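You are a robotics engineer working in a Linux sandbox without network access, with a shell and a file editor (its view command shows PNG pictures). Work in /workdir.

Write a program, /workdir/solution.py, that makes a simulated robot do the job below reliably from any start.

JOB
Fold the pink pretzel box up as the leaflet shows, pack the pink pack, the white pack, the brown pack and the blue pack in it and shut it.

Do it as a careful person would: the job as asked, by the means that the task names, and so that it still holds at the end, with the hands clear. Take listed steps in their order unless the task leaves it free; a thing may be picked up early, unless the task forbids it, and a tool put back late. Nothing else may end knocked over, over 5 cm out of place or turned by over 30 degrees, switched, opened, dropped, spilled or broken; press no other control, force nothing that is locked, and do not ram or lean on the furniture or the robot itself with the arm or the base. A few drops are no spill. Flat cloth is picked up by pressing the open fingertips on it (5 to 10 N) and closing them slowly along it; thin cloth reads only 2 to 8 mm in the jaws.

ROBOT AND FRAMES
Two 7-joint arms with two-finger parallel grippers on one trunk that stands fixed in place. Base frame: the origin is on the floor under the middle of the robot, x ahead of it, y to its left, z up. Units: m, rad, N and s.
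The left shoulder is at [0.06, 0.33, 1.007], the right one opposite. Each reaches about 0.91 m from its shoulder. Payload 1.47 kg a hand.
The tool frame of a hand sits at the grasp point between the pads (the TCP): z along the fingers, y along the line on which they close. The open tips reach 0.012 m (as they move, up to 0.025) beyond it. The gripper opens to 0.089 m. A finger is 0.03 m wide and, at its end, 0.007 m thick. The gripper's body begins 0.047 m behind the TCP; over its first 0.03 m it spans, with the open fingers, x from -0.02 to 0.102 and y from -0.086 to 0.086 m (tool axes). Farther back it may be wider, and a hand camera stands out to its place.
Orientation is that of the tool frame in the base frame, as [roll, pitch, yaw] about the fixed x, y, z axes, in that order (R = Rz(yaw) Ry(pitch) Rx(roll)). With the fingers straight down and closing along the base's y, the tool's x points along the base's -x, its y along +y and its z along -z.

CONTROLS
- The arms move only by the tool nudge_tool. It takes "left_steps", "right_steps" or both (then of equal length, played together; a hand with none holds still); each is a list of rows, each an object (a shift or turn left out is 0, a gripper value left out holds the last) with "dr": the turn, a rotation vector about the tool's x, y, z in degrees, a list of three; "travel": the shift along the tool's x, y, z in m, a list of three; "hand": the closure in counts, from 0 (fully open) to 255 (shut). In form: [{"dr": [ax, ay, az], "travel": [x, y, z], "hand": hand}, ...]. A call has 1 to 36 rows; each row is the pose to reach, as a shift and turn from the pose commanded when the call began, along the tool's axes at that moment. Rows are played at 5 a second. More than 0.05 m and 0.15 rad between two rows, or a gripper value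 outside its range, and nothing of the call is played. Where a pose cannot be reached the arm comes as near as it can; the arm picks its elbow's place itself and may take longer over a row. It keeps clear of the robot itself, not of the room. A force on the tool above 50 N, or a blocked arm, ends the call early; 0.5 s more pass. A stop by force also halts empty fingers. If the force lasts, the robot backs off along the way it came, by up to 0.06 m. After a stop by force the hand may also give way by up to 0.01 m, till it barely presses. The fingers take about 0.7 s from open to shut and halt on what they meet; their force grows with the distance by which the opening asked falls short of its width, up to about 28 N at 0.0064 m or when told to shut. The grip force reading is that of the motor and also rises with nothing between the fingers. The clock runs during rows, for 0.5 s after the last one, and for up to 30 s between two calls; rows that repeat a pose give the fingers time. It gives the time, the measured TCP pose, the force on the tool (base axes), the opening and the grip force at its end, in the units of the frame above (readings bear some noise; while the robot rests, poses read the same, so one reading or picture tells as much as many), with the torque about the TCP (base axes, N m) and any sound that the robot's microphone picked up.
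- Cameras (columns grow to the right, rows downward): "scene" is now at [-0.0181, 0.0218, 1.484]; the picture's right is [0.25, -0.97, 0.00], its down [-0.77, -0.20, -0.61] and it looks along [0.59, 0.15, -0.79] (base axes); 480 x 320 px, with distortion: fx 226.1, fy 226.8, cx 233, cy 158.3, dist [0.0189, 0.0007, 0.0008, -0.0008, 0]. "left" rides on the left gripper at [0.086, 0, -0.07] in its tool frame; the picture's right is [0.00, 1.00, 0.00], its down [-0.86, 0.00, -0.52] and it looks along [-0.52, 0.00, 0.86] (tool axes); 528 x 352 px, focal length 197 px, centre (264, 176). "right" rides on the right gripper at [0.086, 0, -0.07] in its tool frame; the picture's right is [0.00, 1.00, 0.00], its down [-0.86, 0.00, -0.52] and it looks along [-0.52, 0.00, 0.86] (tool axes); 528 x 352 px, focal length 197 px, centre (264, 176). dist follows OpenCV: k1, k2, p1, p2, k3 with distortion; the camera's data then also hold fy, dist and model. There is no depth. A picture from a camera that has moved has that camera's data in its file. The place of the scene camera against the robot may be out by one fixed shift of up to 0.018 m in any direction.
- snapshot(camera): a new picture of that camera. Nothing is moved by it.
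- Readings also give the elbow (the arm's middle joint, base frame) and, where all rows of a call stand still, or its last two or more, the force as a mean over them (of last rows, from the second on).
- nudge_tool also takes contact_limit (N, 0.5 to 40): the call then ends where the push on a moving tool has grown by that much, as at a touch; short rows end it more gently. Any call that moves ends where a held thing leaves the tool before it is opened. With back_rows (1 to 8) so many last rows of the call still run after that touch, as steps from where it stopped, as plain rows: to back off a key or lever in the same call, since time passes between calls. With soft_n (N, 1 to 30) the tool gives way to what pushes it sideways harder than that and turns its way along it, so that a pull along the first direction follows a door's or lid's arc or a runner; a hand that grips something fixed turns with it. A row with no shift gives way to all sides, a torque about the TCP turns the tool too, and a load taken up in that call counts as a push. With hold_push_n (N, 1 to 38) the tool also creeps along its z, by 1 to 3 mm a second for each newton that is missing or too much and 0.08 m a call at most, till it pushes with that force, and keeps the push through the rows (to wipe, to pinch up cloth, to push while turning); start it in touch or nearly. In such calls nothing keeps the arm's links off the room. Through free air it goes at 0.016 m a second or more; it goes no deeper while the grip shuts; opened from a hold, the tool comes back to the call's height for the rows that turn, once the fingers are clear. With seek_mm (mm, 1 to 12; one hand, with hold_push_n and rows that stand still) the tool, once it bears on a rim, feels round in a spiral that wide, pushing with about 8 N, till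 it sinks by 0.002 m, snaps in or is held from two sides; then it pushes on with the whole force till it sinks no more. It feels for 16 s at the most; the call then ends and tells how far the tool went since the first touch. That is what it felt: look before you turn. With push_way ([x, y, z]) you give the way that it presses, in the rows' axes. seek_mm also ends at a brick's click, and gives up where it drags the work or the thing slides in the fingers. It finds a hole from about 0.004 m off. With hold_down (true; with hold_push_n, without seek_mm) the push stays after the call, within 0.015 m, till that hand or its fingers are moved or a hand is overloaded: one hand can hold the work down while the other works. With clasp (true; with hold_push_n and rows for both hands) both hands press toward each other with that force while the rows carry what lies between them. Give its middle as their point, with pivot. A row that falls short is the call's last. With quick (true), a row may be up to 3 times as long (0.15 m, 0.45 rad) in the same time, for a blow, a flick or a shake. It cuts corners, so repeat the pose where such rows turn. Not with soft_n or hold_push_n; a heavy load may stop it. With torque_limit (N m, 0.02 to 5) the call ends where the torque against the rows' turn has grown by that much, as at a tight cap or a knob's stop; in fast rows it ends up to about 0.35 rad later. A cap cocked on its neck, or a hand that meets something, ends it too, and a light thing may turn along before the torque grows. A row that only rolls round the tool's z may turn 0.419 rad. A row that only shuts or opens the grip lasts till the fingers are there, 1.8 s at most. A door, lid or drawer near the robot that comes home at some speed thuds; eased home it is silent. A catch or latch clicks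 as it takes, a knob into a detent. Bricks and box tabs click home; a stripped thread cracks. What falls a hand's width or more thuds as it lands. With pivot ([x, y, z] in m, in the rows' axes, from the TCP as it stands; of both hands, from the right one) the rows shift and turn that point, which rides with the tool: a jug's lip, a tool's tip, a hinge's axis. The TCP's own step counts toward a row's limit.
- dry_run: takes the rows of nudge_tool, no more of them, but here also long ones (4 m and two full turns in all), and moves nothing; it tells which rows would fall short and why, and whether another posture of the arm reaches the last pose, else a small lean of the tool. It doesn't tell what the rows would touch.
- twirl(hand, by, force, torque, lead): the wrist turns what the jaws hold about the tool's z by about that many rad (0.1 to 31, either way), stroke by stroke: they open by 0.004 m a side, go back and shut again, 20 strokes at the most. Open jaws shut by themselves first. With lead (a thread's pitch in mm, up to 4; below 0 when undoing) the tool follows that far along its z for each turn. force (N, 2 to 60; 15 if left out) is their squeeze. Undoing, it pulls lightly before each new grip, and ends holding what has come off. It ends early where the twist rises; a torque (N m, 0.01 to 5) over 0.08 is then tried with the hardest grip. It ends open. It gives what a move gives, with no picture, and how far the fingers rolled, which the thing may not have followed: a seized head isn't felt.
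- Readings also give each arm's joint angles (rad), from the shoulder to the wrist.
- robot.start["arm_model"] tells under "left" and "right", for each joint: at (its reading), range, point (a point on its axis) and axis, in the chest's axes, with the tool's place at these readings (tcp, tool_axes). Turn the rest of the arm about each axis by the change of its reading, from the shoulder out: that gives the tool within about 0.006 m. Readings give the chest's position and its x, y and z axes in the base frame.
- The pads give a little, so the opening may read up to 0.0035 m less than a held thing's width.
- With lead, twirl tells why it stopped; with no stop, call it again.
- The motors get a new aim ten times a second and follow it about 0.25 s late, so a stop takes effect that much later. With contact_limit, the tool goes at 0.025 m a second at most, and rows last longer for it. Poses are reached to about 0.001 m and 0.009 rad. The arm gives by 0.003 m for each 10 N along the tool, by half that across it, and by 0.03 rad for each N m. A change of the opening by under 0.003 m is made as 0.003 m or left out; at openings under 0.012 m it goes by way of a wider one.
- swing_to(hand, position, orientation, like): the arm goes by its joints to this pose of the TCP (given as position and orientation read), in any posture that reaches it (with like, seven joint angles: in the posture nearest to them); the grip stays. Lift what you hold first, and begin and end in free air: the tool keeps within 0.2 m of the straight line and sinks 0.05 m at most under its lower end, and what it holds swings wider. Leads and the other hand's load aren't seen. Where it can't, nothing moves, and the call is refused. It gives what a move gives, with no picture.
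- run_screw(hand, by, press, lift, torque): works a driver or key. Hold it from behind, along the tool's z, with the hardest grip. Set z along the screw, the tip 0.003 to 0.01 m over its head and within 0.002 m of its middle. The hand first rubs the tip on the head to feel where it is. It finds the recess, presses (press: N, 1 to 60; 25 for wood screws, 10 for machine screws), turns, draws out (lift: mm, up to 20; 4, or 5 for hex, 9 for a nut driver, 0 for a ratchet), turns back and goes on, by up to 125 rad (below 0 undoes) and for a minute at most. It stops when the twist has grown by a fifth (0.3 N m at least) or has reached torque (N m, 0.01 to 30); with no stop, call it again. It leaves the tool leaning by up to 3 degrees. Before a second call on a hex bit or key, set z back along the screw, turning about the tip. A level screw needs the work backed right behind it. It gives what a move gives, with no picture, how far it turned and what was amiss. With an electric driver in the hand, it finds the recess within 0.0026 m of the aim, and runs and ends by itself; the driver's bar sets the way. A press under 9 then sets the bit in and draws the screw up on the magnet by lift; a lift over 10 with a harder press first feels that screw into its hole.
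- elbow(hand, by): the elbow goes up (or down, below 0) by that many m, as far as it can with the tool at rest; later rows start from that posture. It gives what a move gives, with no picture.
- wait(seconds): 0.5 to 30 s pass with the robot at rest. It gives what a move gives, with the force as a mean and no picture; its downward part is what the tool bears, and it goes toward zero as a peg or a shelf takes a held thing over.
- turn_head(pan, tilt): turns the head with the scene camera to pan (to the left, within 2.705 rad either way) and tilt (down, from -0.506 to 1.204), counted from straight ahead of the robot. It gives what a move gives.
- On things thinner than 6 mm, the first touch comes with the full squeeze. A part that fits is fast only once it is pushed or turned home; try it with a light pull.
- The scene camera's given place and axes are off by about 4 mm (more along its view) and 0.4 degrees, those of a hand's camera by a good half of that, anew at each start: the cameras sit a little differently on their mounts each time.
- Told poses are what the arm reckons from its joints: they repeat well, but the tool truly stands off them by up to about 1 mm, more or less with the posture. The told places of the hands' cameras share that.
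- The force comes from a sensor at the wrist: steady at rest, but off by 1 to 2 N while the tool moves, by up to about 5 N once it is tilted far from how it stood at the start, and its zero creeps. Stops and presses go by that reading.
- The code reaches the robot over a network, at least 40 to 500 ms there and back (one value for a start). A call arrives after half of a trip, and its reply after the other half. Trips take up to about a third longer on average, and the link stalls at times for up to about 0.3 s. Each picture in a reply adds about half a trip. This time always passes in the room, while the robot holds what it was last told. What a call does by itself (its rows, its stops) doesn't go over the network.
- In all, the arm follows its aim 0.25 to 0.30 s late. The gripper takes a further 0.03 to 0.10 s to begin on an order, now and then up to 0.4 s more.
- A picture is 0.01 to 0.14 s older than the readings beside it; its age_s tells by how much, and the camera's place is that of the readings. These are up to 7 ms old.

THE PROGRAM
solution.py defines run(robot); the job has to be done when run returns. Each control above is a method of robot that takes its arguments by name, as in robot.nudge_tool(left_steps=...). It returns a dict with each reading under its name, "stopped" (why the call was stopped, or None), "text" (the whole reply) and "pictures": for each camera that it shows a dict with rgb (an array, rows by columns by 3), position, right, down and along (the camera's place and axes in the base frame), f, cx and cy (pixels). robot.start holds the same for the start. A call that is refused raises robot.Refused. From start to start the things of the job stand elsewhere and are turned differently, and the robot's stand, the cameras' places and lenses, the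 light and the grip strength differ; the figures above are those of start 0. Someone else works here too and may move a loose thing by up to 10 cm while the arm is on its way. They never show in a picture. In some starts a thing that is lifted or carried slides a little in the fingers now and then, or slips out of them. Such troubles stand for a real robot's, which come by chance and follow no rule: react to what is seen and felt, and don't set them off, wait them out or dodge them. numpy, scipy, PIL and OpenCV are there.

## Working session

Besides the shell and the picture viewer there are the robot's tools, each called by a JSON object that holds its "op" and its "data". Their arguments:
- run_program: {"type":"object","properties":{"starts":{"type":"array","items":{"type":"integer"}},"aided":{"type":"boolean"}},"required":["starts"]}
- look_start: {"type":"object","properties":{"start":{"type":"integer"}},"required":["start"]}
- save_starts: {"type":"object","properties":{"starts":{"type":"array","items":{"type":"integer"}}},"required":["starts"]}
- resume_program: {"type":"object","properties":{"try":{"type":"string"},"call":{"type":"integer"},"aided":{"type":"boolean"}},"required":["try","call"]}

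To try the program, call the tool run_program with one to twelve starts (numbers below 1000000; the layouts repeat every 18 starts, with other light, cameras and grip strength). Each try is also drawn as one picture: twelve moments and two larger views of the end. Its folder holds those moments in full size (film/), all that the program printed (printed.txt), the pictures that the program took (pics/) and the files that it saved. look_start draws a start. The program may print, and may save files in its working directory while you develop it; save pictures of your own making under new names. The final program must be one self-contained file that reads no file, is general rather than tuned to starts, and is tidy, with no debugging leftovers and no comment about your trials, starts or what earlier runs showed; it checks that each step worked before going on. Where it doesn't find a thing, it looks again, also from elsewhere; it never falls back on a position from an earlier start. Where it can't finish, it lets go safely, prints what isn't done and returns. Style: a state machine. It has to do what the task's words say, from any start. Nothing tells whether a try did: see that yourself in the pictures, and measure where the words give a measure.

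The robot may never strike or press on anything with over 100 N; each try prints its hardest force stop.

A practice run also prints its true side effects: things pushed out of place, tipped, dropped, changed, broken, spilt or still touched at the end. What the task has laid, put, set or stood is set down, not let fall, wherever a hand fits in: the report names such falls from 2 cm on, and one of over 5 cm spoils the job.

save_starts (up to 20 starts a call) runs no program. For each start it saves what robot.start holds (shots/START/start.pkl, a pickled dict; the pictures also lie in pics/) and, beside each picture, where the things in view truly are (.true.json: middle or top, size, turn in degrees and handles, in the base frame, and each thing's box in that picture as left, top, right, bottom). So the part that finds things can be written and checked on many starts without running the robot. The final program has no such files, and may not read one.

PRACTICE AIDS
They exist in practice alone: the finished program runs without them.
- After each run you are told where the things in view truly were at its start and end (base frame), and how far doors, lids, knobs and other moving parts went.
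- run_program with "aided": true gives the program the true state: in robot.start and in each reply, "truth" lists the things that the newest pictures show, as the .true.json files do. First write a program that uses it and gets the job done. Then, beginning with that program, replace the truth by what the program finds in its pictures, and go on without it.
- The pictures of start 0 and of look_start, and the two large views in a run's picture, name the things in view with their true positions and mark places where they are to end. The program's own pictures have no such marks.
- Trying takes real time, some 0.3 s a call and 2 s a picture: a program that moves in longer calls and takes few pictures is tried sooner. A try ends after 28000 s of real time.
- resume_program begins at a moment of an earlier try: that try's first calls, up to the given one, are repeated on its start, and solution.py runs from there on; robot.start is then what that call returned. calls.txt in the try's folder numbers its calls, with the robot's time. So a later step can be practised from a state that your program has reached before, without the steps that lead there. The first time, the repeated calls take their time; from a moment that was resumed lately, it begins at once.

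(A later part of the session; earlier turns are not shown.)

```bash
cd /workdir && wc -l dev/*.py && cat dev/mk.sh && cat dev/lg.sh && cat dev/ed.py && cat dev/dbg.py
```

```text
    56 dev/aid.py
   140 dev/base.py
   293 dev/core.py
    93 dev/dbg.py
     5 dev/ed.py
   347 dev/eyes.py
    19 dev/geo.py
     6 dev/head.py
   402 dev/job.py
    23 dev/kin.py
    22 dev/maps.py
    11 dev/mont.py
    11 dev/off.py
    16 dev/ortho.py
   171 dev/sim.py
   318 dev/skills.py
    44 dev/t1.py
    22 dev/t2.py
    30 dev/vt.py
  2029 total
#!/bin/bash
# mk.sh final | mk.sh ["extra python"] [state pickle]
cd /workdir; cat dev/core.py dev/eyes.py dev/skills.py dev/job.py > solution.py
if [ "$1" != final ]; then cat dev/dbg.py >> solution.py; echo -e "$1" >> solution.py
  if [ -n "$2" ]; then python3 -c "import sys,re;f=sys.argv[1];print('RESUME =',open(f,'rb').read());print('RESUME_CALL =',re.search(r'state_(\d+)',f).group(1))" $2 >> solution.py; fi
fi
python3 -c "import ast;ast.parse(open('solution.py').read())"
#!/bin/bash
# lg.sh RUN [from-call [to-call]] : summary, or every line between two calls
f=/workdir/runs/$1/log.txt
if [ -z "$2" ]; then grep -E "^(STATE|SETBACK|END|[A-Za-z]*Error)|None" $f | awk '/^STATE/{printf "%s%s ", $2, $3; next}{print "\n" $0}' | cut -c1-900; echo
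else awk -v a=$2 -v b=${3:-99999} '{if(match($0,/#[0-9]+/))n=substr($0,RSTART+1,RLENGTH-1)+0} n>=a&&n<=b' $f | grep -vE "travel<|withdraw<" | sed -E 's/ +/ /g; s/\[ /[/g; s/stopped in row/STOP/; s/the force on the tool changed.*//' | cut -c1-200; fi
c='dev/core.py'; k='dev/skills.py'; j='dev/job.py'; e='dev/eyes.py'; d='dev/dbg.py'
def sub(f,a,b):
    s=open(f).read(); assert s.count(a)==1,(f,a,s.count(a)); open(f,'w').write(s.replace(a,b))
def between(f,a,b,new):
    s=open(f).read(); assert s.count(a)==1,(f,a,s.count(a)); i=s.index(a); m=s.index(b,i+1) if b else len(s); open(f,'w').write(s[:i]+new+s[m:])


# ================================================================ debugging wrapper (not in the final program)
import pickle, traceback, sys, time
np.set_printoptions(suppress=True, precision=1, linewidth=200)
LOG = open('log.txt', 'w'); SEEN = {}; SHOTS = []; J = [None]; CALLS = [0]
NAMES = {'left side': 'near side', 'right side': 'far side', 'lid flap': 'flap', 'left lid wing': 'near wing', 'right lid wing': 'far wing',
         **{f'{a} {e} ear': f'{b} {e} ear' for a, b in (('left', 'near'), ('right', 'far')) for e in ENDS}}
def log(*a): print(*a, file=LOG, flush=True)
def short(n): return ''.join(w[0] for w in n.split()) if ' ' in n else n[:2]
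def truth():
    return {NAMES.get(n, n): t for t in J[0].rig.reply.get('truth', []) for n in [t['name'].replace('pink pretzel box ', '')]}
def true_pose():
    T = truth()
    if 'pink pretzel box' not in T: return None
    t = T['pink pretzel box']; A = [(0, 0)]; B = [t['centre'][:2]]
    for n, uv in (('back wall', (0, WALL)), ('front wall', (0, -WALL)), ('far side', (SIDE, 0)), ('near side', (-SIDE, 0))):
        if n in T: A.append(uv); B.append(T[n]['pivot'][:2])
    A = np.array(A, float) @ (1, 1j); B = np.array(B) * 1000 @ (1, 1j)
    r = np.vdot(A - A.mean(), B - B.mean()); r = r / abs(r) if len(A) > 2 else np.exp(1j * math.radians(t['yaw'])); c = B.mean() - r * A.mean()
    return Frame(c.real, c.imag, math.degrees(np.angle(r)))
def changes():
    out = []
    for n, t in truth().items():
        if 'now' in t and n in PANELS and abs(t['now'] - SEEN.get(n, 0)) > 2.5: SEEN[n] = t['now']; out.append(f"{short(n)}={t['now']:.0f}")
    return ' '.join(out)
def fr(f): return 'None' if f is None else f'[{f.x:.0f} {f.y:.0f} {f.yaw:.1f}]'
_call = Rig.call
def call(self, control, **a):
    CALLS[0] += 1
    if control in ('nudge_tool', 'swing_to'): who = sys._getframe(2).f_code.co_name + '<' + sys._getframe(3).f_code.co_name
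    r = _call(self, control, **a)
    if control in ('nudge_tool', 'swing_to'):
        arm = self.left if 'left_steps' in a or a.get('hand') == 'left' else self.right; b = J[0].box
        log(f"   #{CALLS[0]} t{r['time_s']:.0f} {arm.hand[0]} {who} {b.local(arm.tip)} F{arm.force @ b.axes} w{arm.opening:.1f}", changes(), (r['stopped'] or '')[:90], r.get('heard') or '')
        r.pop('heard', None)
    return r
Rig.call = call
_look = Arm.look
def look(self):
    s = _look(self); p = self.rig.reply['pictures'][self.hand]; s.index = len(SHOTS)
    SHOTS.append(dict({k: v for k, v in p.items() if k != 'rgb'}, rgb=cv2.imencode('.png', np.asarray(p['rgb'], np.uint8))[1], hand=self.hand, mount=self.mount.copy(),
                      truth=self.rig.reply.get('truth'), box=(J[0].box.x, J[0].box.y, J[0].box.yaw, dict(J[0].box.angles)), call=CALLS[0]))
    return s
Arm.look = look
_fit = fit_box
def fit_box(box, sights, loose=(), *a, **k):
    b = _fit(box, sights, loose, *a, **k); t = true_pose(); T = truth()
    log('  FIT', [s.index for s in sights], fr(b), [int(n) for n in getattr(b, 'agreement', ())], 'err', '' if not (b and t) else f'{t.local(b.origin)[:2]} {b.yaw - t.yaw:.1f}',
        ' '.join(f"{short(n)}={b.angles[n]:.0f}" + (f"({T[n]['now']:.0f})" if n in T else '') for n in loose) if b else fr(t), changes())
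    return b
_read = read_fold
def read_fold(box, sights, name):
    b = _read(box, sights, name); T = truth(); log('  READ', [s.index for s in sights], name, b.angles[name], T[name]['now'] if name in T else ''); return b
_refine = refine_pack
def refine_pack(sight, box, place, *a):
    p = _refine(sight, box, place, *a); ts = [Frame(t['centre'][0] * 1000, t['centre'][1] * 1000, t['yaw'] + 90) for n, t in truth().items() if n.endswith('pack')]
    t = min(ts, key=place.distance) if ts else None; log('  PACK', sight.index, 'guess', fr(place), 'seen', fr(p), 'true', fr(t)); return p
def staged(name):
    f = getattr(Job, name)
    def g(self):
        j = self; log(f"STATE {name} #{CALLS[0]} t{self.rig.reply['time_s']:.0f}")
        pickle.dump(dict(todo=j.todo, to_stow=j.to_stow, box=(j.box.x, j.box.y, j.box.yaw, j.box.angles), table=j.table and vars(j.table), packs={n: (p.x, p.y, p.yaw) for n, p in j.packs.items()},
                         hold=[k for k, v in globals().items() if isinstance(v, Hold) and v is j.hold], calibrated=j.calibrated, state=name, model={k: j.rig.robot.start[k] for k in ('arm_model', 'chest position')},
                         arms=[(a.aim, a.aim_axes, a.width, a.zero, a.mount, a.strained) for a in (j.left, j.right)]), open(f'state_{CALLS[0]}_{name}.pkl', 'wb'))
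        if name in STOP_AT: return None
        try: out = f(self)
        except Setback as e: 
            log('SETBACK', name, e); FAILS.append(1)
            if len(FAILS) > MAX_FAILS: print('ABORT', name, e); return None
            raise
        if name == 'survey': log('  table', j.table.edge, j.table.left_end, {n: fr(p) for n, p in j.packs.items()}, j.left.mount, j.right.mount)
        return out
    g.__name__ = name; setattr(Job, name, g)
FAILS = []; STOP_AT = (); MAX_FAILS = 2; RESUME = None
for n in ('survey', 'clear', 'align', *STEPS): staged(n)
def run(robot):
    s = RESUME and pickle.loads(RESUME)
    if s: robot.start.update(s['model']); CALLS[0] = RESUME_CALL
    j = J[0] = Job(robot)
    if s:
        j.todo, j.to_stow, j.box, j.calibrated = s['todo'], s['to_stow'], Box(*s['box']), s['calibrated']
        if s['table']: j.table = Table.__new__(Table); vars(j.table).update(s['table'])
        j.packs = {n: Frame(*p) for n, p in s['packs'].items()}; j.hold = globals()[s['hold'][0]] if s['hold'] else None
        for a, v in zip((j.left, j.right), s['arms']): a.aim, a.aim_axes, a.width, a.zero, a.mount, a.strained = v
        first = [getattr(j, s['state'])]; survey = j.survey
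        def entry():
            if first: return first.pop()()
            return survey()
        entry.__name__ = 'survey'; j.survey = entry
    try: j.run()
    except Exception: log(traceback.format_exc()); print(traceback.format_exc()[-400:])
    pickle.dump(SHOTS, open('shots.pkl', 'wb')); log('END', j.rig.reply['time_s'], j.todo)
```

```bash
cd /workdir && cat dev/core.py
```

```text
"""Fold the pretzel box as its leaflet shows, pack the four packs into it and shut it.

One hand pins the card while the other folds it. Everything is found with the hand cameras, by fitting
a model of the box to the pictures. Lengths are in mm and angles in degrees.
"""
import math
import re

import cv2
import numpy as np
from scipy.spatial.transform import Rotation

X, Y, Z = np.eye(3)
TABLE = 740.0                    # height of the table top
OPEN, PAD = 89.0, 15.2           # the gripper's widest opening; half a finger's width
GIVE = 0.55                      # how far the arm yields, in mm per newton
CARD, PACK = 1.6, (74.0, 52.0, 21.0)
SIDE, WALL, EAR, LID, FLAP, WING = 83.5, 87.1, 84.8, 141.1, 308.0, 80.0   # creases, from the floor's middle
SIDES, ENDS = {'far': 1, 'near': -1}, {'back': 1, 'front': -1}


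class Setback(Exception):
    """Something did not come out as it should have."""


def require(condition, otherwise):
    if not condition:
        raise Setback(otherwise)


# ---------------------------------------------------------------- geometry

def turn(axis, degrees):
    return Rotation.from_rotvec(np.asarray(axis, float) * math.radians(degrees)).as_matrix()


def polar(length, degrees):
    return length * np.array([math.cos(math.radians(degrees)), math.sin(math.radians(degrees))])


def wrapped(degrees):
    return (degrees + 180) % 360 - 180


def heading(vector):
    return math.degrees(math.atan2(vector[1], vector[0]))


def grip_axes(camera, toward=0.0, lean=0.0):
    """Tool axes, fingers down: the camera on heading `camera`, the wrist leaning to heading `toward`."""
    return turn([*polar(1, toward + 90), 0], lean) @ turn(Z, camera) @ np.diag([1.0, -1.0, -1.0])


def tip_reach(width):
    """How far the finger tips stand out beyond the TCP; they swing on an arc."""
    return math.sqrt(55.0 ** 2 - (width / 2 - 9.0) ** 2) - 29.8


class Frame:
    """A place on the table and a heading."""

    def __init__(self, x, y, yaw):
        self.x, self.y, self.yaw = x, y, yaw
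        self.origin, self.axes = np.array([x, y, TABLE]), turn(Z, yaw)

    def world(self, point):
        return self.origin + np.asarray(point, float) @ self.axes.T

    def local(self, point):
        return (np.asarray(point, float) - self.origin) @ self.axes

    def child(self, u, v, yaw):
        return Frame(*self.world((u, v, 0))[:2], self.yaw + yaw)

    def toward(self, other, share):
        return Frame(*(self.origin + share * (other.origin - self.origin))[:2], self.yaw + share * (other.yaw - self.yaw))

    def distance(self, other):
        return float(np.linalg.norm(self.origin - other.origin))

    def near(self, other, distance, degrees):
        return self.distance(other) < distance and abs(self.yaw - other.yaw) < degrees

    def pose(self, point, axes, width=0.0):
        return self.world(point), self.axes @ axes, width


BASE = Frame(0.0, 0.0, 0.0)


# ---------------------------------------------------------------- the arms

class Kinematics:
    def __init__(self, start, hand):
        model, chest = start['arm_model'][hand], np.array(start['chest position'])
        self.rest, self.range = np.array(model['at']), np.array(model['range'])
        self.points = (np.array(model['point']) + chest) * 1000
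        self.axes = np.array(model['axis']) / np.linalg.norm(model['axis'], axis=1)[:, None]
        self.tcp = (np.array(model['tcp']) + chest) * 1000
        self.tool = np.array(model['tool_axes']).T
        self.shoulder, self.sign = self.points[0], np.sign(self.axes[0, 2])

    def forward(self, q):
        turns = Rotation.from_rotvec(self.axes * (q - self.rest)[:, None]).as_matrix()
        R, t, points, axes = np.eye(3), np.zeros(3), np.empty((7, 3)), np.empty((7, 3))
        for i in range(7):
            points[i], axes[i] = R @ self.points[i] + t, R @ self.axes[i]
            t, R = t + R @ (self.points[i] - turns[i] @ self.points[i]), R @ turns[i]
        return R @ self.tcp + t, R @ self.tool, points, axes

    def inverse(self, tcp, tool):
        """Joint angles with the elbow up, and whether they reach that pose with room to spare."""
        bearing = math.radians(heading(tcp - self.shoulder))
        q = np.array([self.sign * bearing, 0.3, 0.0, 1.8, 0.0, 1.0, 0.0])
        roll = self.forward(q)[1].T @ tool
        q[6] = self.sign * math.atan2(roll[1, 0] - roll[0, 1], roll[0, 0] + roll[1, 1])
        free = [0, 1, 3, 4, 5, 6]
        for _ in range(60):
            t, R, points, axes = self.forward(q)
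            miss = np.r_[tcp - t, 300 * Rotation.from_matrix(tool @ R.T).as_rotvec()]
            if np.linalg.norm(miss) < 0.2:
                break
            J = np.vstack([np.cross(axes, t - points).T, 300 * axes.T])[:, free]
            dq = np.linalg.solve(J.T @ J + 400 * np.eye(6), J.T @ miss)
            q[free] += dq / max(1, np.abs(dq).max() / 0.4)
        q[6] = (q[6] + math.pi) % (2 * math.pi) - math.pi
        spare = np.minimum(q - self.range[:, 0], self.range[:, 1] - q).min()
        return q, np.linalg.norm(miss) < 1 and spare > 0.08 and q[3] > 0.7


class Arm:
    """One arm. A pose is (the point midway between the finger tips, tool axes, opening)."""

    def __init__(self, rig, hand):
        self.rig, self.hand = rig, hand
        self.kinematics = Kinematics(rig.robot.start, hand)
        self.width, self.zero, self.mount = min(self.opening, OPEN), np.zeros(3), np.zeros(6)
        self.carrying = False
        self.resync()

    def reading(self, name):
        return np.array(self.rig.reply[self.hand + '_' + name])

    @property
    def axes(self):
        return Rotation.from_euler('xyz', self.reading('orientation')).as_matrix()

    @property
    def opening(self):
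        return float(self.reading('width')) * 1000

    @property
    def tip(self):
        return self.reading('position') * 1000 + self.axes[:, 2] * tip_reach(self.width)

    @property
    def height(self):
        return self.tip[2] - TABLE

    @property
    def force(self):
        return self.reading('wrist_force') - self.zero

    def tare(self):
        self.zero = self.reading('wrist_force')

    def resync(self):
        """Take the measured pose for the commanded one, as the robot does after a stop."""
        self.aim, self.aim_axes, self.strained = self.tip, self.axes, False

    def shifted(self, by=0.0, width=None):
        return self.aim + by, self.aim_axes, self.width if width is None else width

    def raised(self, height):
        return self.shifted(Z * max(0.0, TABLE + height - self.aim[2]))

    def reaches(self, pose):
        tip, R, width = pose
        return self.kinematics.inverse(tip - R[:, 2] * tip_reach(width), R)[1]

    def rows(self, poses):
        tcp = self.aim - self.aim_axes[:, 2] * tip_reach(self.width)
        return [{'travel': ((tip - R[:, 2] * tip_reach(width) - tcp) @ self.aim_axes / 1000).tolist(),
                 'dr': Rotation.from_matrix(self.aim_axes.T @ R).as_rotvec(degrees=True).tolist(),
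                 'hand': int(round(255 * np.clip(1 - width / OPEN, 0, 1)))} for tip, R, width in poses]

    def subdivide(self, poses, step, spin, close):
        out, (p0, R0, w0) = [], self.shifted()
        for p1, R1, w1 in poses:
            twist = Rotation.from_matrix(R0.T @ R1).as_rotvec(degrees=True)
            n = math.ceil(max(1, np.linalg.norm(p1 - p0) / step, np.linalg.norm(twist) / spin, abs(w1 - w0) / close))
            out += [(p0 + (p1 - p0) * k, R0 @ turn(twist, k), w0 + (w1 - w0) * k) for k in np.arange(1, n + 1) / n]
            p0, R0, w0 = p1, R1, w1
        return out

    def move(self, *poses, step=35.0, spin=7.0, close=25.0, **options):
        """Go through the poses. Gives False if a touch ended the move, which takes a `contact_limit`."""
        poses = self.subdivide(poses, step, spin, close)
        while poses:
            batch = poses[:36]
            stopped = self.rig.call('nudge_tool', **{self.hand + '_steps': self.rows(batch)}, **options)['stopped']
            row = re.search(r'row (\d+)', stopped or '')
            played = int(np.clip(int(row.group(1)), 1, len(batch))) if row else len(batch)
            self.aim, self.aim_axes, self.width = batch[played - 1]
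            miss = 0 if self.strained else np.linalg.norm(self.tip - self.aim) - np.linalg.norm(self.force)
            if stopped or miss > 4:
                self.resync()
            if not stopped:
                require(miss < 15, f'the {self.hand} arm fell short')
            elif 'left the tool' in stopped:
                require(not self.carrying, f'the {self.hand} hand lost what it held')
                played = min(played, max(len(poses) - 1, 1))
            else:
                require('contact_limit' in options, f'the {self.hand} arm was stopped: {stopped}')
                return False
            poses = poses[played:]
        return True

    def lower(self, *poses):
        """Go gently through what should be free air."""
        require(self.move(*poses, step=10, contact_limit=6), f'the {self.hand} hand met something on its way')

    def press(self, newtons, way, rows=8, **options):
        """Creep along `way` until the tool pushes with that force."""
        self.strained = True
        self.move(*[self.shifted()] * rows, hold_push_n=float(np.clip(newtons - self.zero @ way, 1, 38)),
                  push_way=(way @ self.aim_axes).tolist(), **options)
        self.aim = self.aim + way * ((self.tip - self.aim - GIVE * self.force) @ way)

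    def withdraw(self, height=110.0):
        """Ease off whatever the hand presses on and go straight up."""
        tip = self.tip
        self.strained = True
        self.move((tip, self.aim_axes, self.width), (tip + Z * 25, self.aim_axes, self.width), step=6)
        self.resync()
        self.move(self.raised(height))

    def glide(self, pose):
        """Go to the pose in a straight line, turning the way round that keeps the wrist off its stop."""
        (p0, R0, _), (p1, R1, width) = self.shifted(), pose
        bearings = [heading(p - self.kinematics.shoulder) for p in (p0, p1)]
        swing = np.diff([bearing + wrapped(heading(R[:, 0]) - bearing) for bearing, R in zip(bearings, (R0, R1))])[0]
        tilt = Rotation.from_matrix((turn(Z, swing) @ R0).T @ R1).as_rotvec(degrees=True)
        shares = np.linspace(0, 1, 2 + int(abs(swing) / 45))[1:]
        self.move(*[(p0 + (p1 - p0) * k, turn(Z, swing * k) @ R0 @ turn(tilt, k), width) for k in shares], spin=8)

    def travel(self, pose, height=110.0):
        """Rise to that height, swing over to the pose with the elbow up, and come down to it."""
        tip, R, width = pose
        if self.aim[2] < TABLE + height - 5:
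            self.move(self.raised(height))
        over = tip + Z * max(0.0, TABLE + height - tip[2])
        tcp = over - R[:, 2] * tip_reach(self.width)
        try:
            stopped = self.rig.call('swing_to', hand=self.hand, position=(tcp / 1000).tolist(),
                                    orientation=Rotation.from_matrix(R).as_euler('xyz').tolist(),
                                    like=self.kinematics.inverse(tcp, R)[0].tolist())['stopped']
        except Setback:
            self.glide((over, R, self.width))
        else:
            self.resync()
            require(not stopped, f'the {self.hand} arm was stopped: {stopped}')
            self.aim, self.aim_axes = over, R
        if over[2] > tip[2] or abs(width - self.width) > 1:
            self.move(pose, close=45)

    def look(self):
        return Sight(self.rig.call('snapshot', camera=self.hand)['pictures'][self.hand], self.mount)


class Rig:
    """The robot, its latest readings and the number of clicks heard."""

    def __init__(self, robot):
        self.robot, self.reply, self.clicks = robot, robot.start, 0
        self.left, self.right = Arm(self, 'left'), Arm(self, 'right')

    def move_both(self, left, right, **options):
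        """Take both hands through their poses, one row each."""
        stopped = self.call('nudge_tool', left_steps=self.left.rows(left), right_steps=self.right.rows(right), **options)['stopped']
        for arm, poses in ((self.left, left), (self.right, right)):
            arm.aim, arm.aim_axes, arm.width = poses[-1]
            if stopped:
                arm.resync()

    def call(self, control, **arguments):
        try:
            reply = getattr(self.robot, control)(**arguments)
        except self.robot.Refused as refusal:
            raise Setback(f'{control} was refused: {refusal}') from refusal
        self.clicks += str(reply.get('heard')).count('click')
        self.reply = {**self.reply, 'stopped': None, **reply}
        return self.reply
```

```bash
cd /workdir && cat dev/skills.py
```

```text
# ---------------------------------------------------------------- holding and moving the box

def settle_on(arm, newtons):
    """Press down, and go on pressing while the other hand works."""
    for push in (newtons / 2, newtons):
        arm.press(push, -Z)
        arm.move(arm.shifted(arm.force * (0.7, 0.7, 0) * newtons / push))
    arm.press(newtons, -Z, rows=4, hold_down=True)


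class Hold:
    """A way of pinning the box: which hand presses where, how it stands and how hard it presses."""

    def __init__(self, hand, point, axes, width, newtons):
        self.hand, self.point, self.axes, self.width, self.newtons = hand, np.array(point), axes, width, newtons

    def over(self, box, height):
        return box.pose(self.point + Z * height, self.axes, self.width)

    def apply(self, arm, box):
        arm.move(self.over(box, max(70 - self.point[2], 22)))
        arm.tare()
        arm.lower(self.over(box, 6))
        settle_on(arm, self.newtons)
        require(-15 < arm.height - self.point[2] < 6, f'the {self.hand} hand did not come down on the card')


FLOOR_FRONT = Hold('right', (0, -45, 3), grip_axes(0, 270, 35), 0, 28)
FLOOR_BACK = Hold('left', (0, 45, 3), grip_axes(0, 90, 30), 0, 28)
BACK_EARS = Hold('left', (0, 88, 53), grip_axes(90), OPEN, 16)
FLOOR_MIDDLE = Hold('right', (40, -10, 1), grip_axes(0, 290, 8), 0, 30)
LID_FLAT = Hold('right', (0, 185, 3), grip_axes(0, 270, 25), 0, 25)
WALL_TOP = Hold('right', (0, -94.5, 54), grip_axes(270, 270, 12), OPEN, 12)


def drag(rig, box, goal):
    """Slide the open blank under the tips of both hands, which go a little further since they slip."""
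    def at(arm, place, z):
        if arm is rig.left:
            return place.world((0, 200, z)), grip_axes(0), 0.0
        return place.world((0, -170, z)), grip_axes(10, 190, lean), 0.0
    for lean in (0, 15, 30):
        if all(rig.right.reaches(at(rig.right, place, z)) for place in (box, goal) for z in (0, 110)):
            break
    arms = (rig.left, rig.right)
    for arm in arms:
        arm.travel(at(arm, box, 22))
        arm.tare()
        arm.lower(at(arm, box, 6))
    for arm in arms:
        arm.press(8, -Z, hold_down=True)
    way = max(8, *(np.linalg.norm(at(arm, goal, 0)[0] - at(arm, box, 0)[0]) for arm in arms))
    places = [box.toward(goal, share) for share in np.linspace(0, 1.15 + 5 / way, min(36, 4 + int(way / 10)))]
    rig.move_both(*[[at(arm, place, arm.aim[2] - TABLE) for place in places] for arm in arms], hold_push_n=8)
    for arm in arms:
        arm.withdraw()


def at_front_wall(box, z, width):
    return box.pose((0, -EAR, z), grip_axes(0), width)


def grip_front_wall(arm, box):
    arm.travel(at_front_wall(box, 70, 34))
    arm.tare()
    arm.lower(at_front_wall(box, 25, 34))
    arm.move(at_front_wall(box, 25, 0), at_front_wall(box, 25, 0), close=12)
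    require(2.5 < arm.opening < 9, 'the front wall is not in the fingers')


def slide_by_front_wall(arm, box, goal):
    arm.move(*[at_front_wall(box.toward(goal, share), 26, 0) for share in np.linspace(0, 1, 5)],
             at_front_wall(goal, 24.5, 0), step=10, spin=2.5)


def release_front_wall(arm):
    arm.move(arm.shifted(width=30), close=10)
    arm.move(arm.raised(110))


# ---------------------------------------------------------------- folding
# A `hinge` is a frame on a crease with x along the flat panel; r is the distance out from that crease.

def outer_pad(hinge, camera, r, z, lean, width=OPEN):
    """The pose that has the end of the outer finger's pad at r, z."""
    return hinge.pose(np.array([r, 0, z]) - turn(Y, lean) @ X * width / 2, grip_axes(camera, 0, lean), width)


def against_panel(length, degrees):
    """Where the end of an upright finger stands (r, z) when it holds a panel at that angle."""
    cos, sin = polar(1, degrees)
    if degrees <= 90:
        overlap = np.interp(degrees, (0, 30, 50, 70, 90), (0, 0, 2, 7, 14))
        return np.array([length * cos + CARD / 2 * sin, length * sin - overlap])
    return np.array([(length - 14) * cos + CARD / 2 * sin, (length - 14) * sin + CARD / 2 * (1 - cos)])


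def fold_panel(arm, hinge, camera, length, last, overhang=False, narrow=OPEN):
    """Carry a flat panel's edge up on a finger pad, and push the panel over to `last`, since card springs back."""
    lean = 6 if overhang else 4
    at = lambda r, z: outer_pad(hinge, camera, r, z, lean, np.interp(r, (-20, 15), (narrow, OPEN)))
    arm.travel(at(length + 7, 18))
    arm.tare()
    if overhang:
        arm.lower(at(length + 7, -4), at(length + 3, -4))
    else:
        arm.move(at(length + 5, 6), at(length + 4, 2), step=6)
        arm.press(3.5, -Z)
    arm.press(6, hinge.axes @ -X, rows=10)
    off_edge = lambda point: (point - at(length, 0)[0]) @ hinge.axes
    if not overhang and off_edge(arm.tip)[0] > -8:
        arm.press(14, -Z)
    offset = np.array([max(off_edge(arm.aim)[0], -10), off_edge(arm.tip)[2]])
    arm.move(*[at(*against_panel(length, a) + offset * np.interp(a, (45, 100), (1, 0)))
               for a in np.r_[0:40:4.5, 44:last:8, last]])
    arm.move(*[at(*against_panel(length, a)) for a in np.arange(last, 85, -15)], at(14, length - 5), at(16, length + 25))
    arm.resync()


def fold_ear(arm, box, side, end):
    """Sweep an ear round its crease into the box."""
    def at(degrees, lift=0.0):
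        along, inward = polar(42, degrees)
        u = 92 - inward + np.interp(degrees, (40, 85), (PAD, -PAD))
        z = np.interp(degrees, (20, 90, 150), (12, 30, 22))
        return box.pose((SIDES[side] * u, ENDS[end] * (EAR + along + 13), z + lift), grip_axes(0))
    arm.travel(at(-45, 60), height=90)
    arm.move(at(-45), step=15)
    arm.move(*[at(a) for a in np.linspace(-25, 168, 22)], step=12)
    arm.move(at(135), at(120, 65), step=15)


def straighten_side(arm, box, side):
    """Push a side that has sagged outward upright again."""
    at = lambda u, z: box.pose((SIDES[side] * (u + PAD), -50, z), grip_axes(0))
    arm.travel(at(124, 85), height=90)
    arm.move(at(124, 36), step=20)
    arm.move(at(86, 36), at(104, 40), step=10)
    arm.move(at(108, 90))


def scoop(arm, hinge, camera, length, last):
    """Get a finger pad under a row of panels where it overhangs the table, and swing the row up."""
    pad = lambda r, z, lean=20.0: outer_pad(hinge, camera, r, z, lean)
    arm.travel(pad(length + 10, 22))
    arm.tare()
    arm.lower(pad(length + 8, -10))
    arm.strained = True
    arm.move(pad(length - 3.5, -10), step=6)
    arm.move(*[pad(*polar(length - np.interp(a, (0, 40, 90), (4, 12, 17)), a), np.interp(a, (40, 90), (20, 0)))
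               for a in np.r_[0:last:10, last]], step=12)


def front_hinge(box, u=0.0):
    return box.child(u, -WALL, -90)


def raise_front_wall(arm, box):
    hinge = front_hinge(box, -64)
    scoop(arm, hinge, 90, 112, 102)
    arm.move(outer_pad(hinge, 90, 10, 95, 0), outer_pad(hinge, 90, 45, 88, 0), outer_pad(hinge, 90, 100, 80, 0),
             outer_pad(hinge, 90, 110, 130, 0), step=15)
    arm.resync()


def straddle(hinge, wall, inner, along, lean, width=None):
    """The inner finger's tip on the inner wall and the outer one's on the front wall, which stand at these angles."""
    tip = polar(54, wall) + polar(4.7, wall + min(inner - wall - 12, 90)) + polar(along, inner)
    tip += polar(CARD / 2, inner - 90) + (0, CARD / 2)
    normal, across = polar(1, wall - 90), polar(1, -lean)
    if width is None:
        width = (CARD / 2 - (tip - (0, CARD / 2)) @ normal) / (across @ normal)
    return outer_pad(hinge, 90, *(tip + across * width), lean, width)


def roll_inner_wall(arm, box):
    """Roll the inner wall over the front ears, and draw its tabs down to their slots."""
    hinge = front_hinge(box)
    at = lambda r, z, lean, width: outer_pad(hinge, 90, r, z, lean, width)
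    arm.travel(at(122, 45, 45, 0))
    arm.move(at(75, 45, 45, 0), step=12)
    arm.move(*[straddle(hinge, *state) for state in (
        (40, 85, 32, 45, 0), (65, 115, 32, 45, 30), (83, 140, 32, 45, 46), (89, 165, 33, 43), (90, 190, 35, 36),
        (90, 215, 36, 25), (90, 240, 36, 12), (90, 250, 36, 8), (90, 260, 36, 3), (90, 270, 36, 0))], step=8, close=6)
    pinch = lambda z, width: hinge.pose((-2.4, 0, z), grip_axes(90), width)
    arm.move(pinch(20, 0), pinch(20, 0))
    require(2.5 < arm.opening < 9, 'the inner wall did not come down against the front wall')
    arm.strained = True
    arm.move(pinch(8, 0), step=3)
    arm.move(pinch(8, 9), pinch(14, 26), close=9)
    arm.move(pinch(85, 26))
    arm.resync()


def press_tabs(arm, box, u):
    """Press on the wall's top, ever harder, until both tabs have clicked home."""
    over = lambda z: box.pose((u, -WALL + 2.4, z), grip_axes(0))
    arm.move(over(75))
    arm.tare()
    arm.move(over(60), step=4)
    for newtons in (10, 20, 29, 38):
        if arm.rig.clicks < 2:
            arm.press(newtons, -Z)
    arm.withdraw(75)


def tuck_ear(arm, box, side):
    """Pinch a back ear flat against its side, so that it springs back no further than square."""
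    def at(degrees, z=24.0):
        along, across = polar(45, degrees)
        return box.pose((SIDES[side] * (83 - across / 2), 86.5 + along + PAD, z), grip_axes(90), across + 5)
    arm.travel(at(60, 85), height=85)
    arm.move(at(60), step=15)
    arm.move(*[at(a) for a in range(70, 181, 10)], step=10, close=8)
    arm.move(*[at(a) for a in (160, 130, 100, 80)], at(80, 85), step=15, close=15)


def raise_back_wall(arm, box):
    """Scoop the lid up, pull the back wall upright by it, and lay the lid back for its wings to be folded."""
    hinge = box.child(-60, LID, 90)
    grip = lambda point, width=0.0: hinge.pose((point[0], 0, point[1]), grip_axes(-90), width)
    along_lid = lambda wall, lid, length: polar(54, wall) - (54, 0) + polar(length, lid)
    scoop(arm, hinge, -90, 212, 90)
    arm.move(outer_pad(hinge, -90, CARD / 2, 190, 0, 8), close=20)
    arm.move(grip((0, 190)), grip((0, 190)))
    arm.tare()
    arm.move(*[grip(along_lid(a, np.interp(a, (45, 90), (90, 104)), 178)) for a in range(20, 91, 10)], step=10)
    pull = hinge.axes @ turn(Y, -104) @ X
    arm.press(6, pull, rows=12)
    upright = arm.force @ pull < -3
    arm.move(*[grip(along_lid(wall, lid, 167) + (0, 17)) for wall, lid in
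               ((75, 100), (55, 90), (35, 75), (20, 60), (10, 45), (5, 30), (2, 20))], step=14)
    arm.move(arm.shifted(width=50), close=12)
    arm.resync()
    arm.move(arm.raised(185), step=15)
    require(upright, 'the back wall did not come up')


def swing_lid_over(arm, box):
    """Lift the lid by its overhanging corner, stand the back wall up, and ease the wings and the flap in."""
    at = lambda u, v, z, lean=35.0: box.pose((u, v, z), grip_axes(0, 90, lean))

    def behind_lid(u, wall, lid, along, lean):
        return at(u, *(WALL, 0) + polar(54, wall) + polar(along, wall + lid) + polar(6, wall + lid - 90), lean)
    arm.travel(at(-72, FLAP + 26, 22))
    arm.tare()
    arm.lower(at(-72, FLAP + 22, -17))
    arm.move(at(-72, FLAP + 2, -17), step=8)
    arm.move(*[behind_lid(*state) for state in
               ((-72, 0, 10, 160, 35), (-68, 5, 25, 152, 35), (-60, 15, 45, 148, 40), (-30, 25, 65, 140, 40))], step=12)
    arm.move(at(0, 135, 60), at(0, 128, 22), at(0, 108, 24), at(0, 94.5, 32), at(0, 94, 50), step=10)
    for state in ((42, 12, 35), (52, 18, 32), (62, 28, 28), (69, 45, 22), (74, 60, 16), (78, 70, 12), (83, 75, 8)):
        arm.move(behind_lid(0, 90, *state), step=6)
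        require(np.linalg.norm(arm.force) < 12, 'the lid caught on something')


def press_lid_home(arm, box):
    at = lambda v, z: box.pose((0, v, z), grip_axes(0))
    arm.move(at(-20, 70), at(-55, 68), step=8)
    arm.tare()
    arm.press(8, -Z, rows=12)
    shut = arm.height < 58
    arm.withdraw()
    require(shut, 'the lid did not go down')


# ---------------------------------------------------------------- handling the packs
# A pack's frame has x along its length; the fingers close across it.

GRIP_HEIGHT, SQUEEZED = 10.0, PACK[1] - 3


class Grip:
    """How a pack is held: the wrist's lean, and how far behind the pack's middle the fingers are."""

    def __init__(self, lean=0.0, behind=0.0):
        self.lean, self.behind = lean, behind

    def pose(self, place, lift, width):
        z = GRIP_HEIGHT + lift + 5 * math.sin(math.radians(self.lean))
        return place.pose((-self.behind, 0, z), grip_axes(0, 180, self.lean), width)

    def suits(self, arm, place):
        return all(arm.reaches(self.pose(place, lift, SQUEEZED)) for lift in (0, 100))


def take_pack(arm, place, grip):
    arm.move(grip.pose(place, 20, 64), close=40)
    arm.tare()
    arm.move(grip.pose(place, 0, 64), step=6, contact_limit=4)
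    require(arm.height < PACK[2] - 3, 'a finger came down on the pack')
    arm.move(arm.shifted(width=SQUEEZED), arm.shifted(width=SQUEEZED), close=8)
    require(abs(arm.opening - PACK[1]) < 2.2, 'the pack is not in the fingers')
    arm.carrying = True


def carry_pack(arm, place, grip, lift):
    arm.move(arm.raised(GRIP_HEIGHT + lift), step=20)
    arm.glide(grip.pose(place, lift, SQUEEZED))


def set_pack_down(arm, place, grip, floor=0.0):
    arm.tare()
    arm.move(grip.pose(place, floor + 2, SQUEEZED), step=8, contact_limit=5)
    require(arm.height < GRIP_HEIGHT + floor + 14, 'the pack came down on something')
    arm.carrying = False
    arm.move(arm.shifted(width=58), arm.shifted(width=58), arm.shifted(Z * 30, 58), step=12)


def push_pack(arm, place, by):
    """Push a pack that lies in the box sideways, to its left or (below 0) its right."""
    side = math.copysign(1, by)
    at = lambda y, z, width=0.0: place.pose((0, y, z), grip_axes(0), width)
    arm.move(at(-side * 10, 60, 30), at(-side * 46, 45), at(-side * 46, 30), step=15)
    arm.lower(at(-side * 46, 9))
    arm.move(at(by - side * 39.5, 9), at(by - side * 46, 9), step=6)
```

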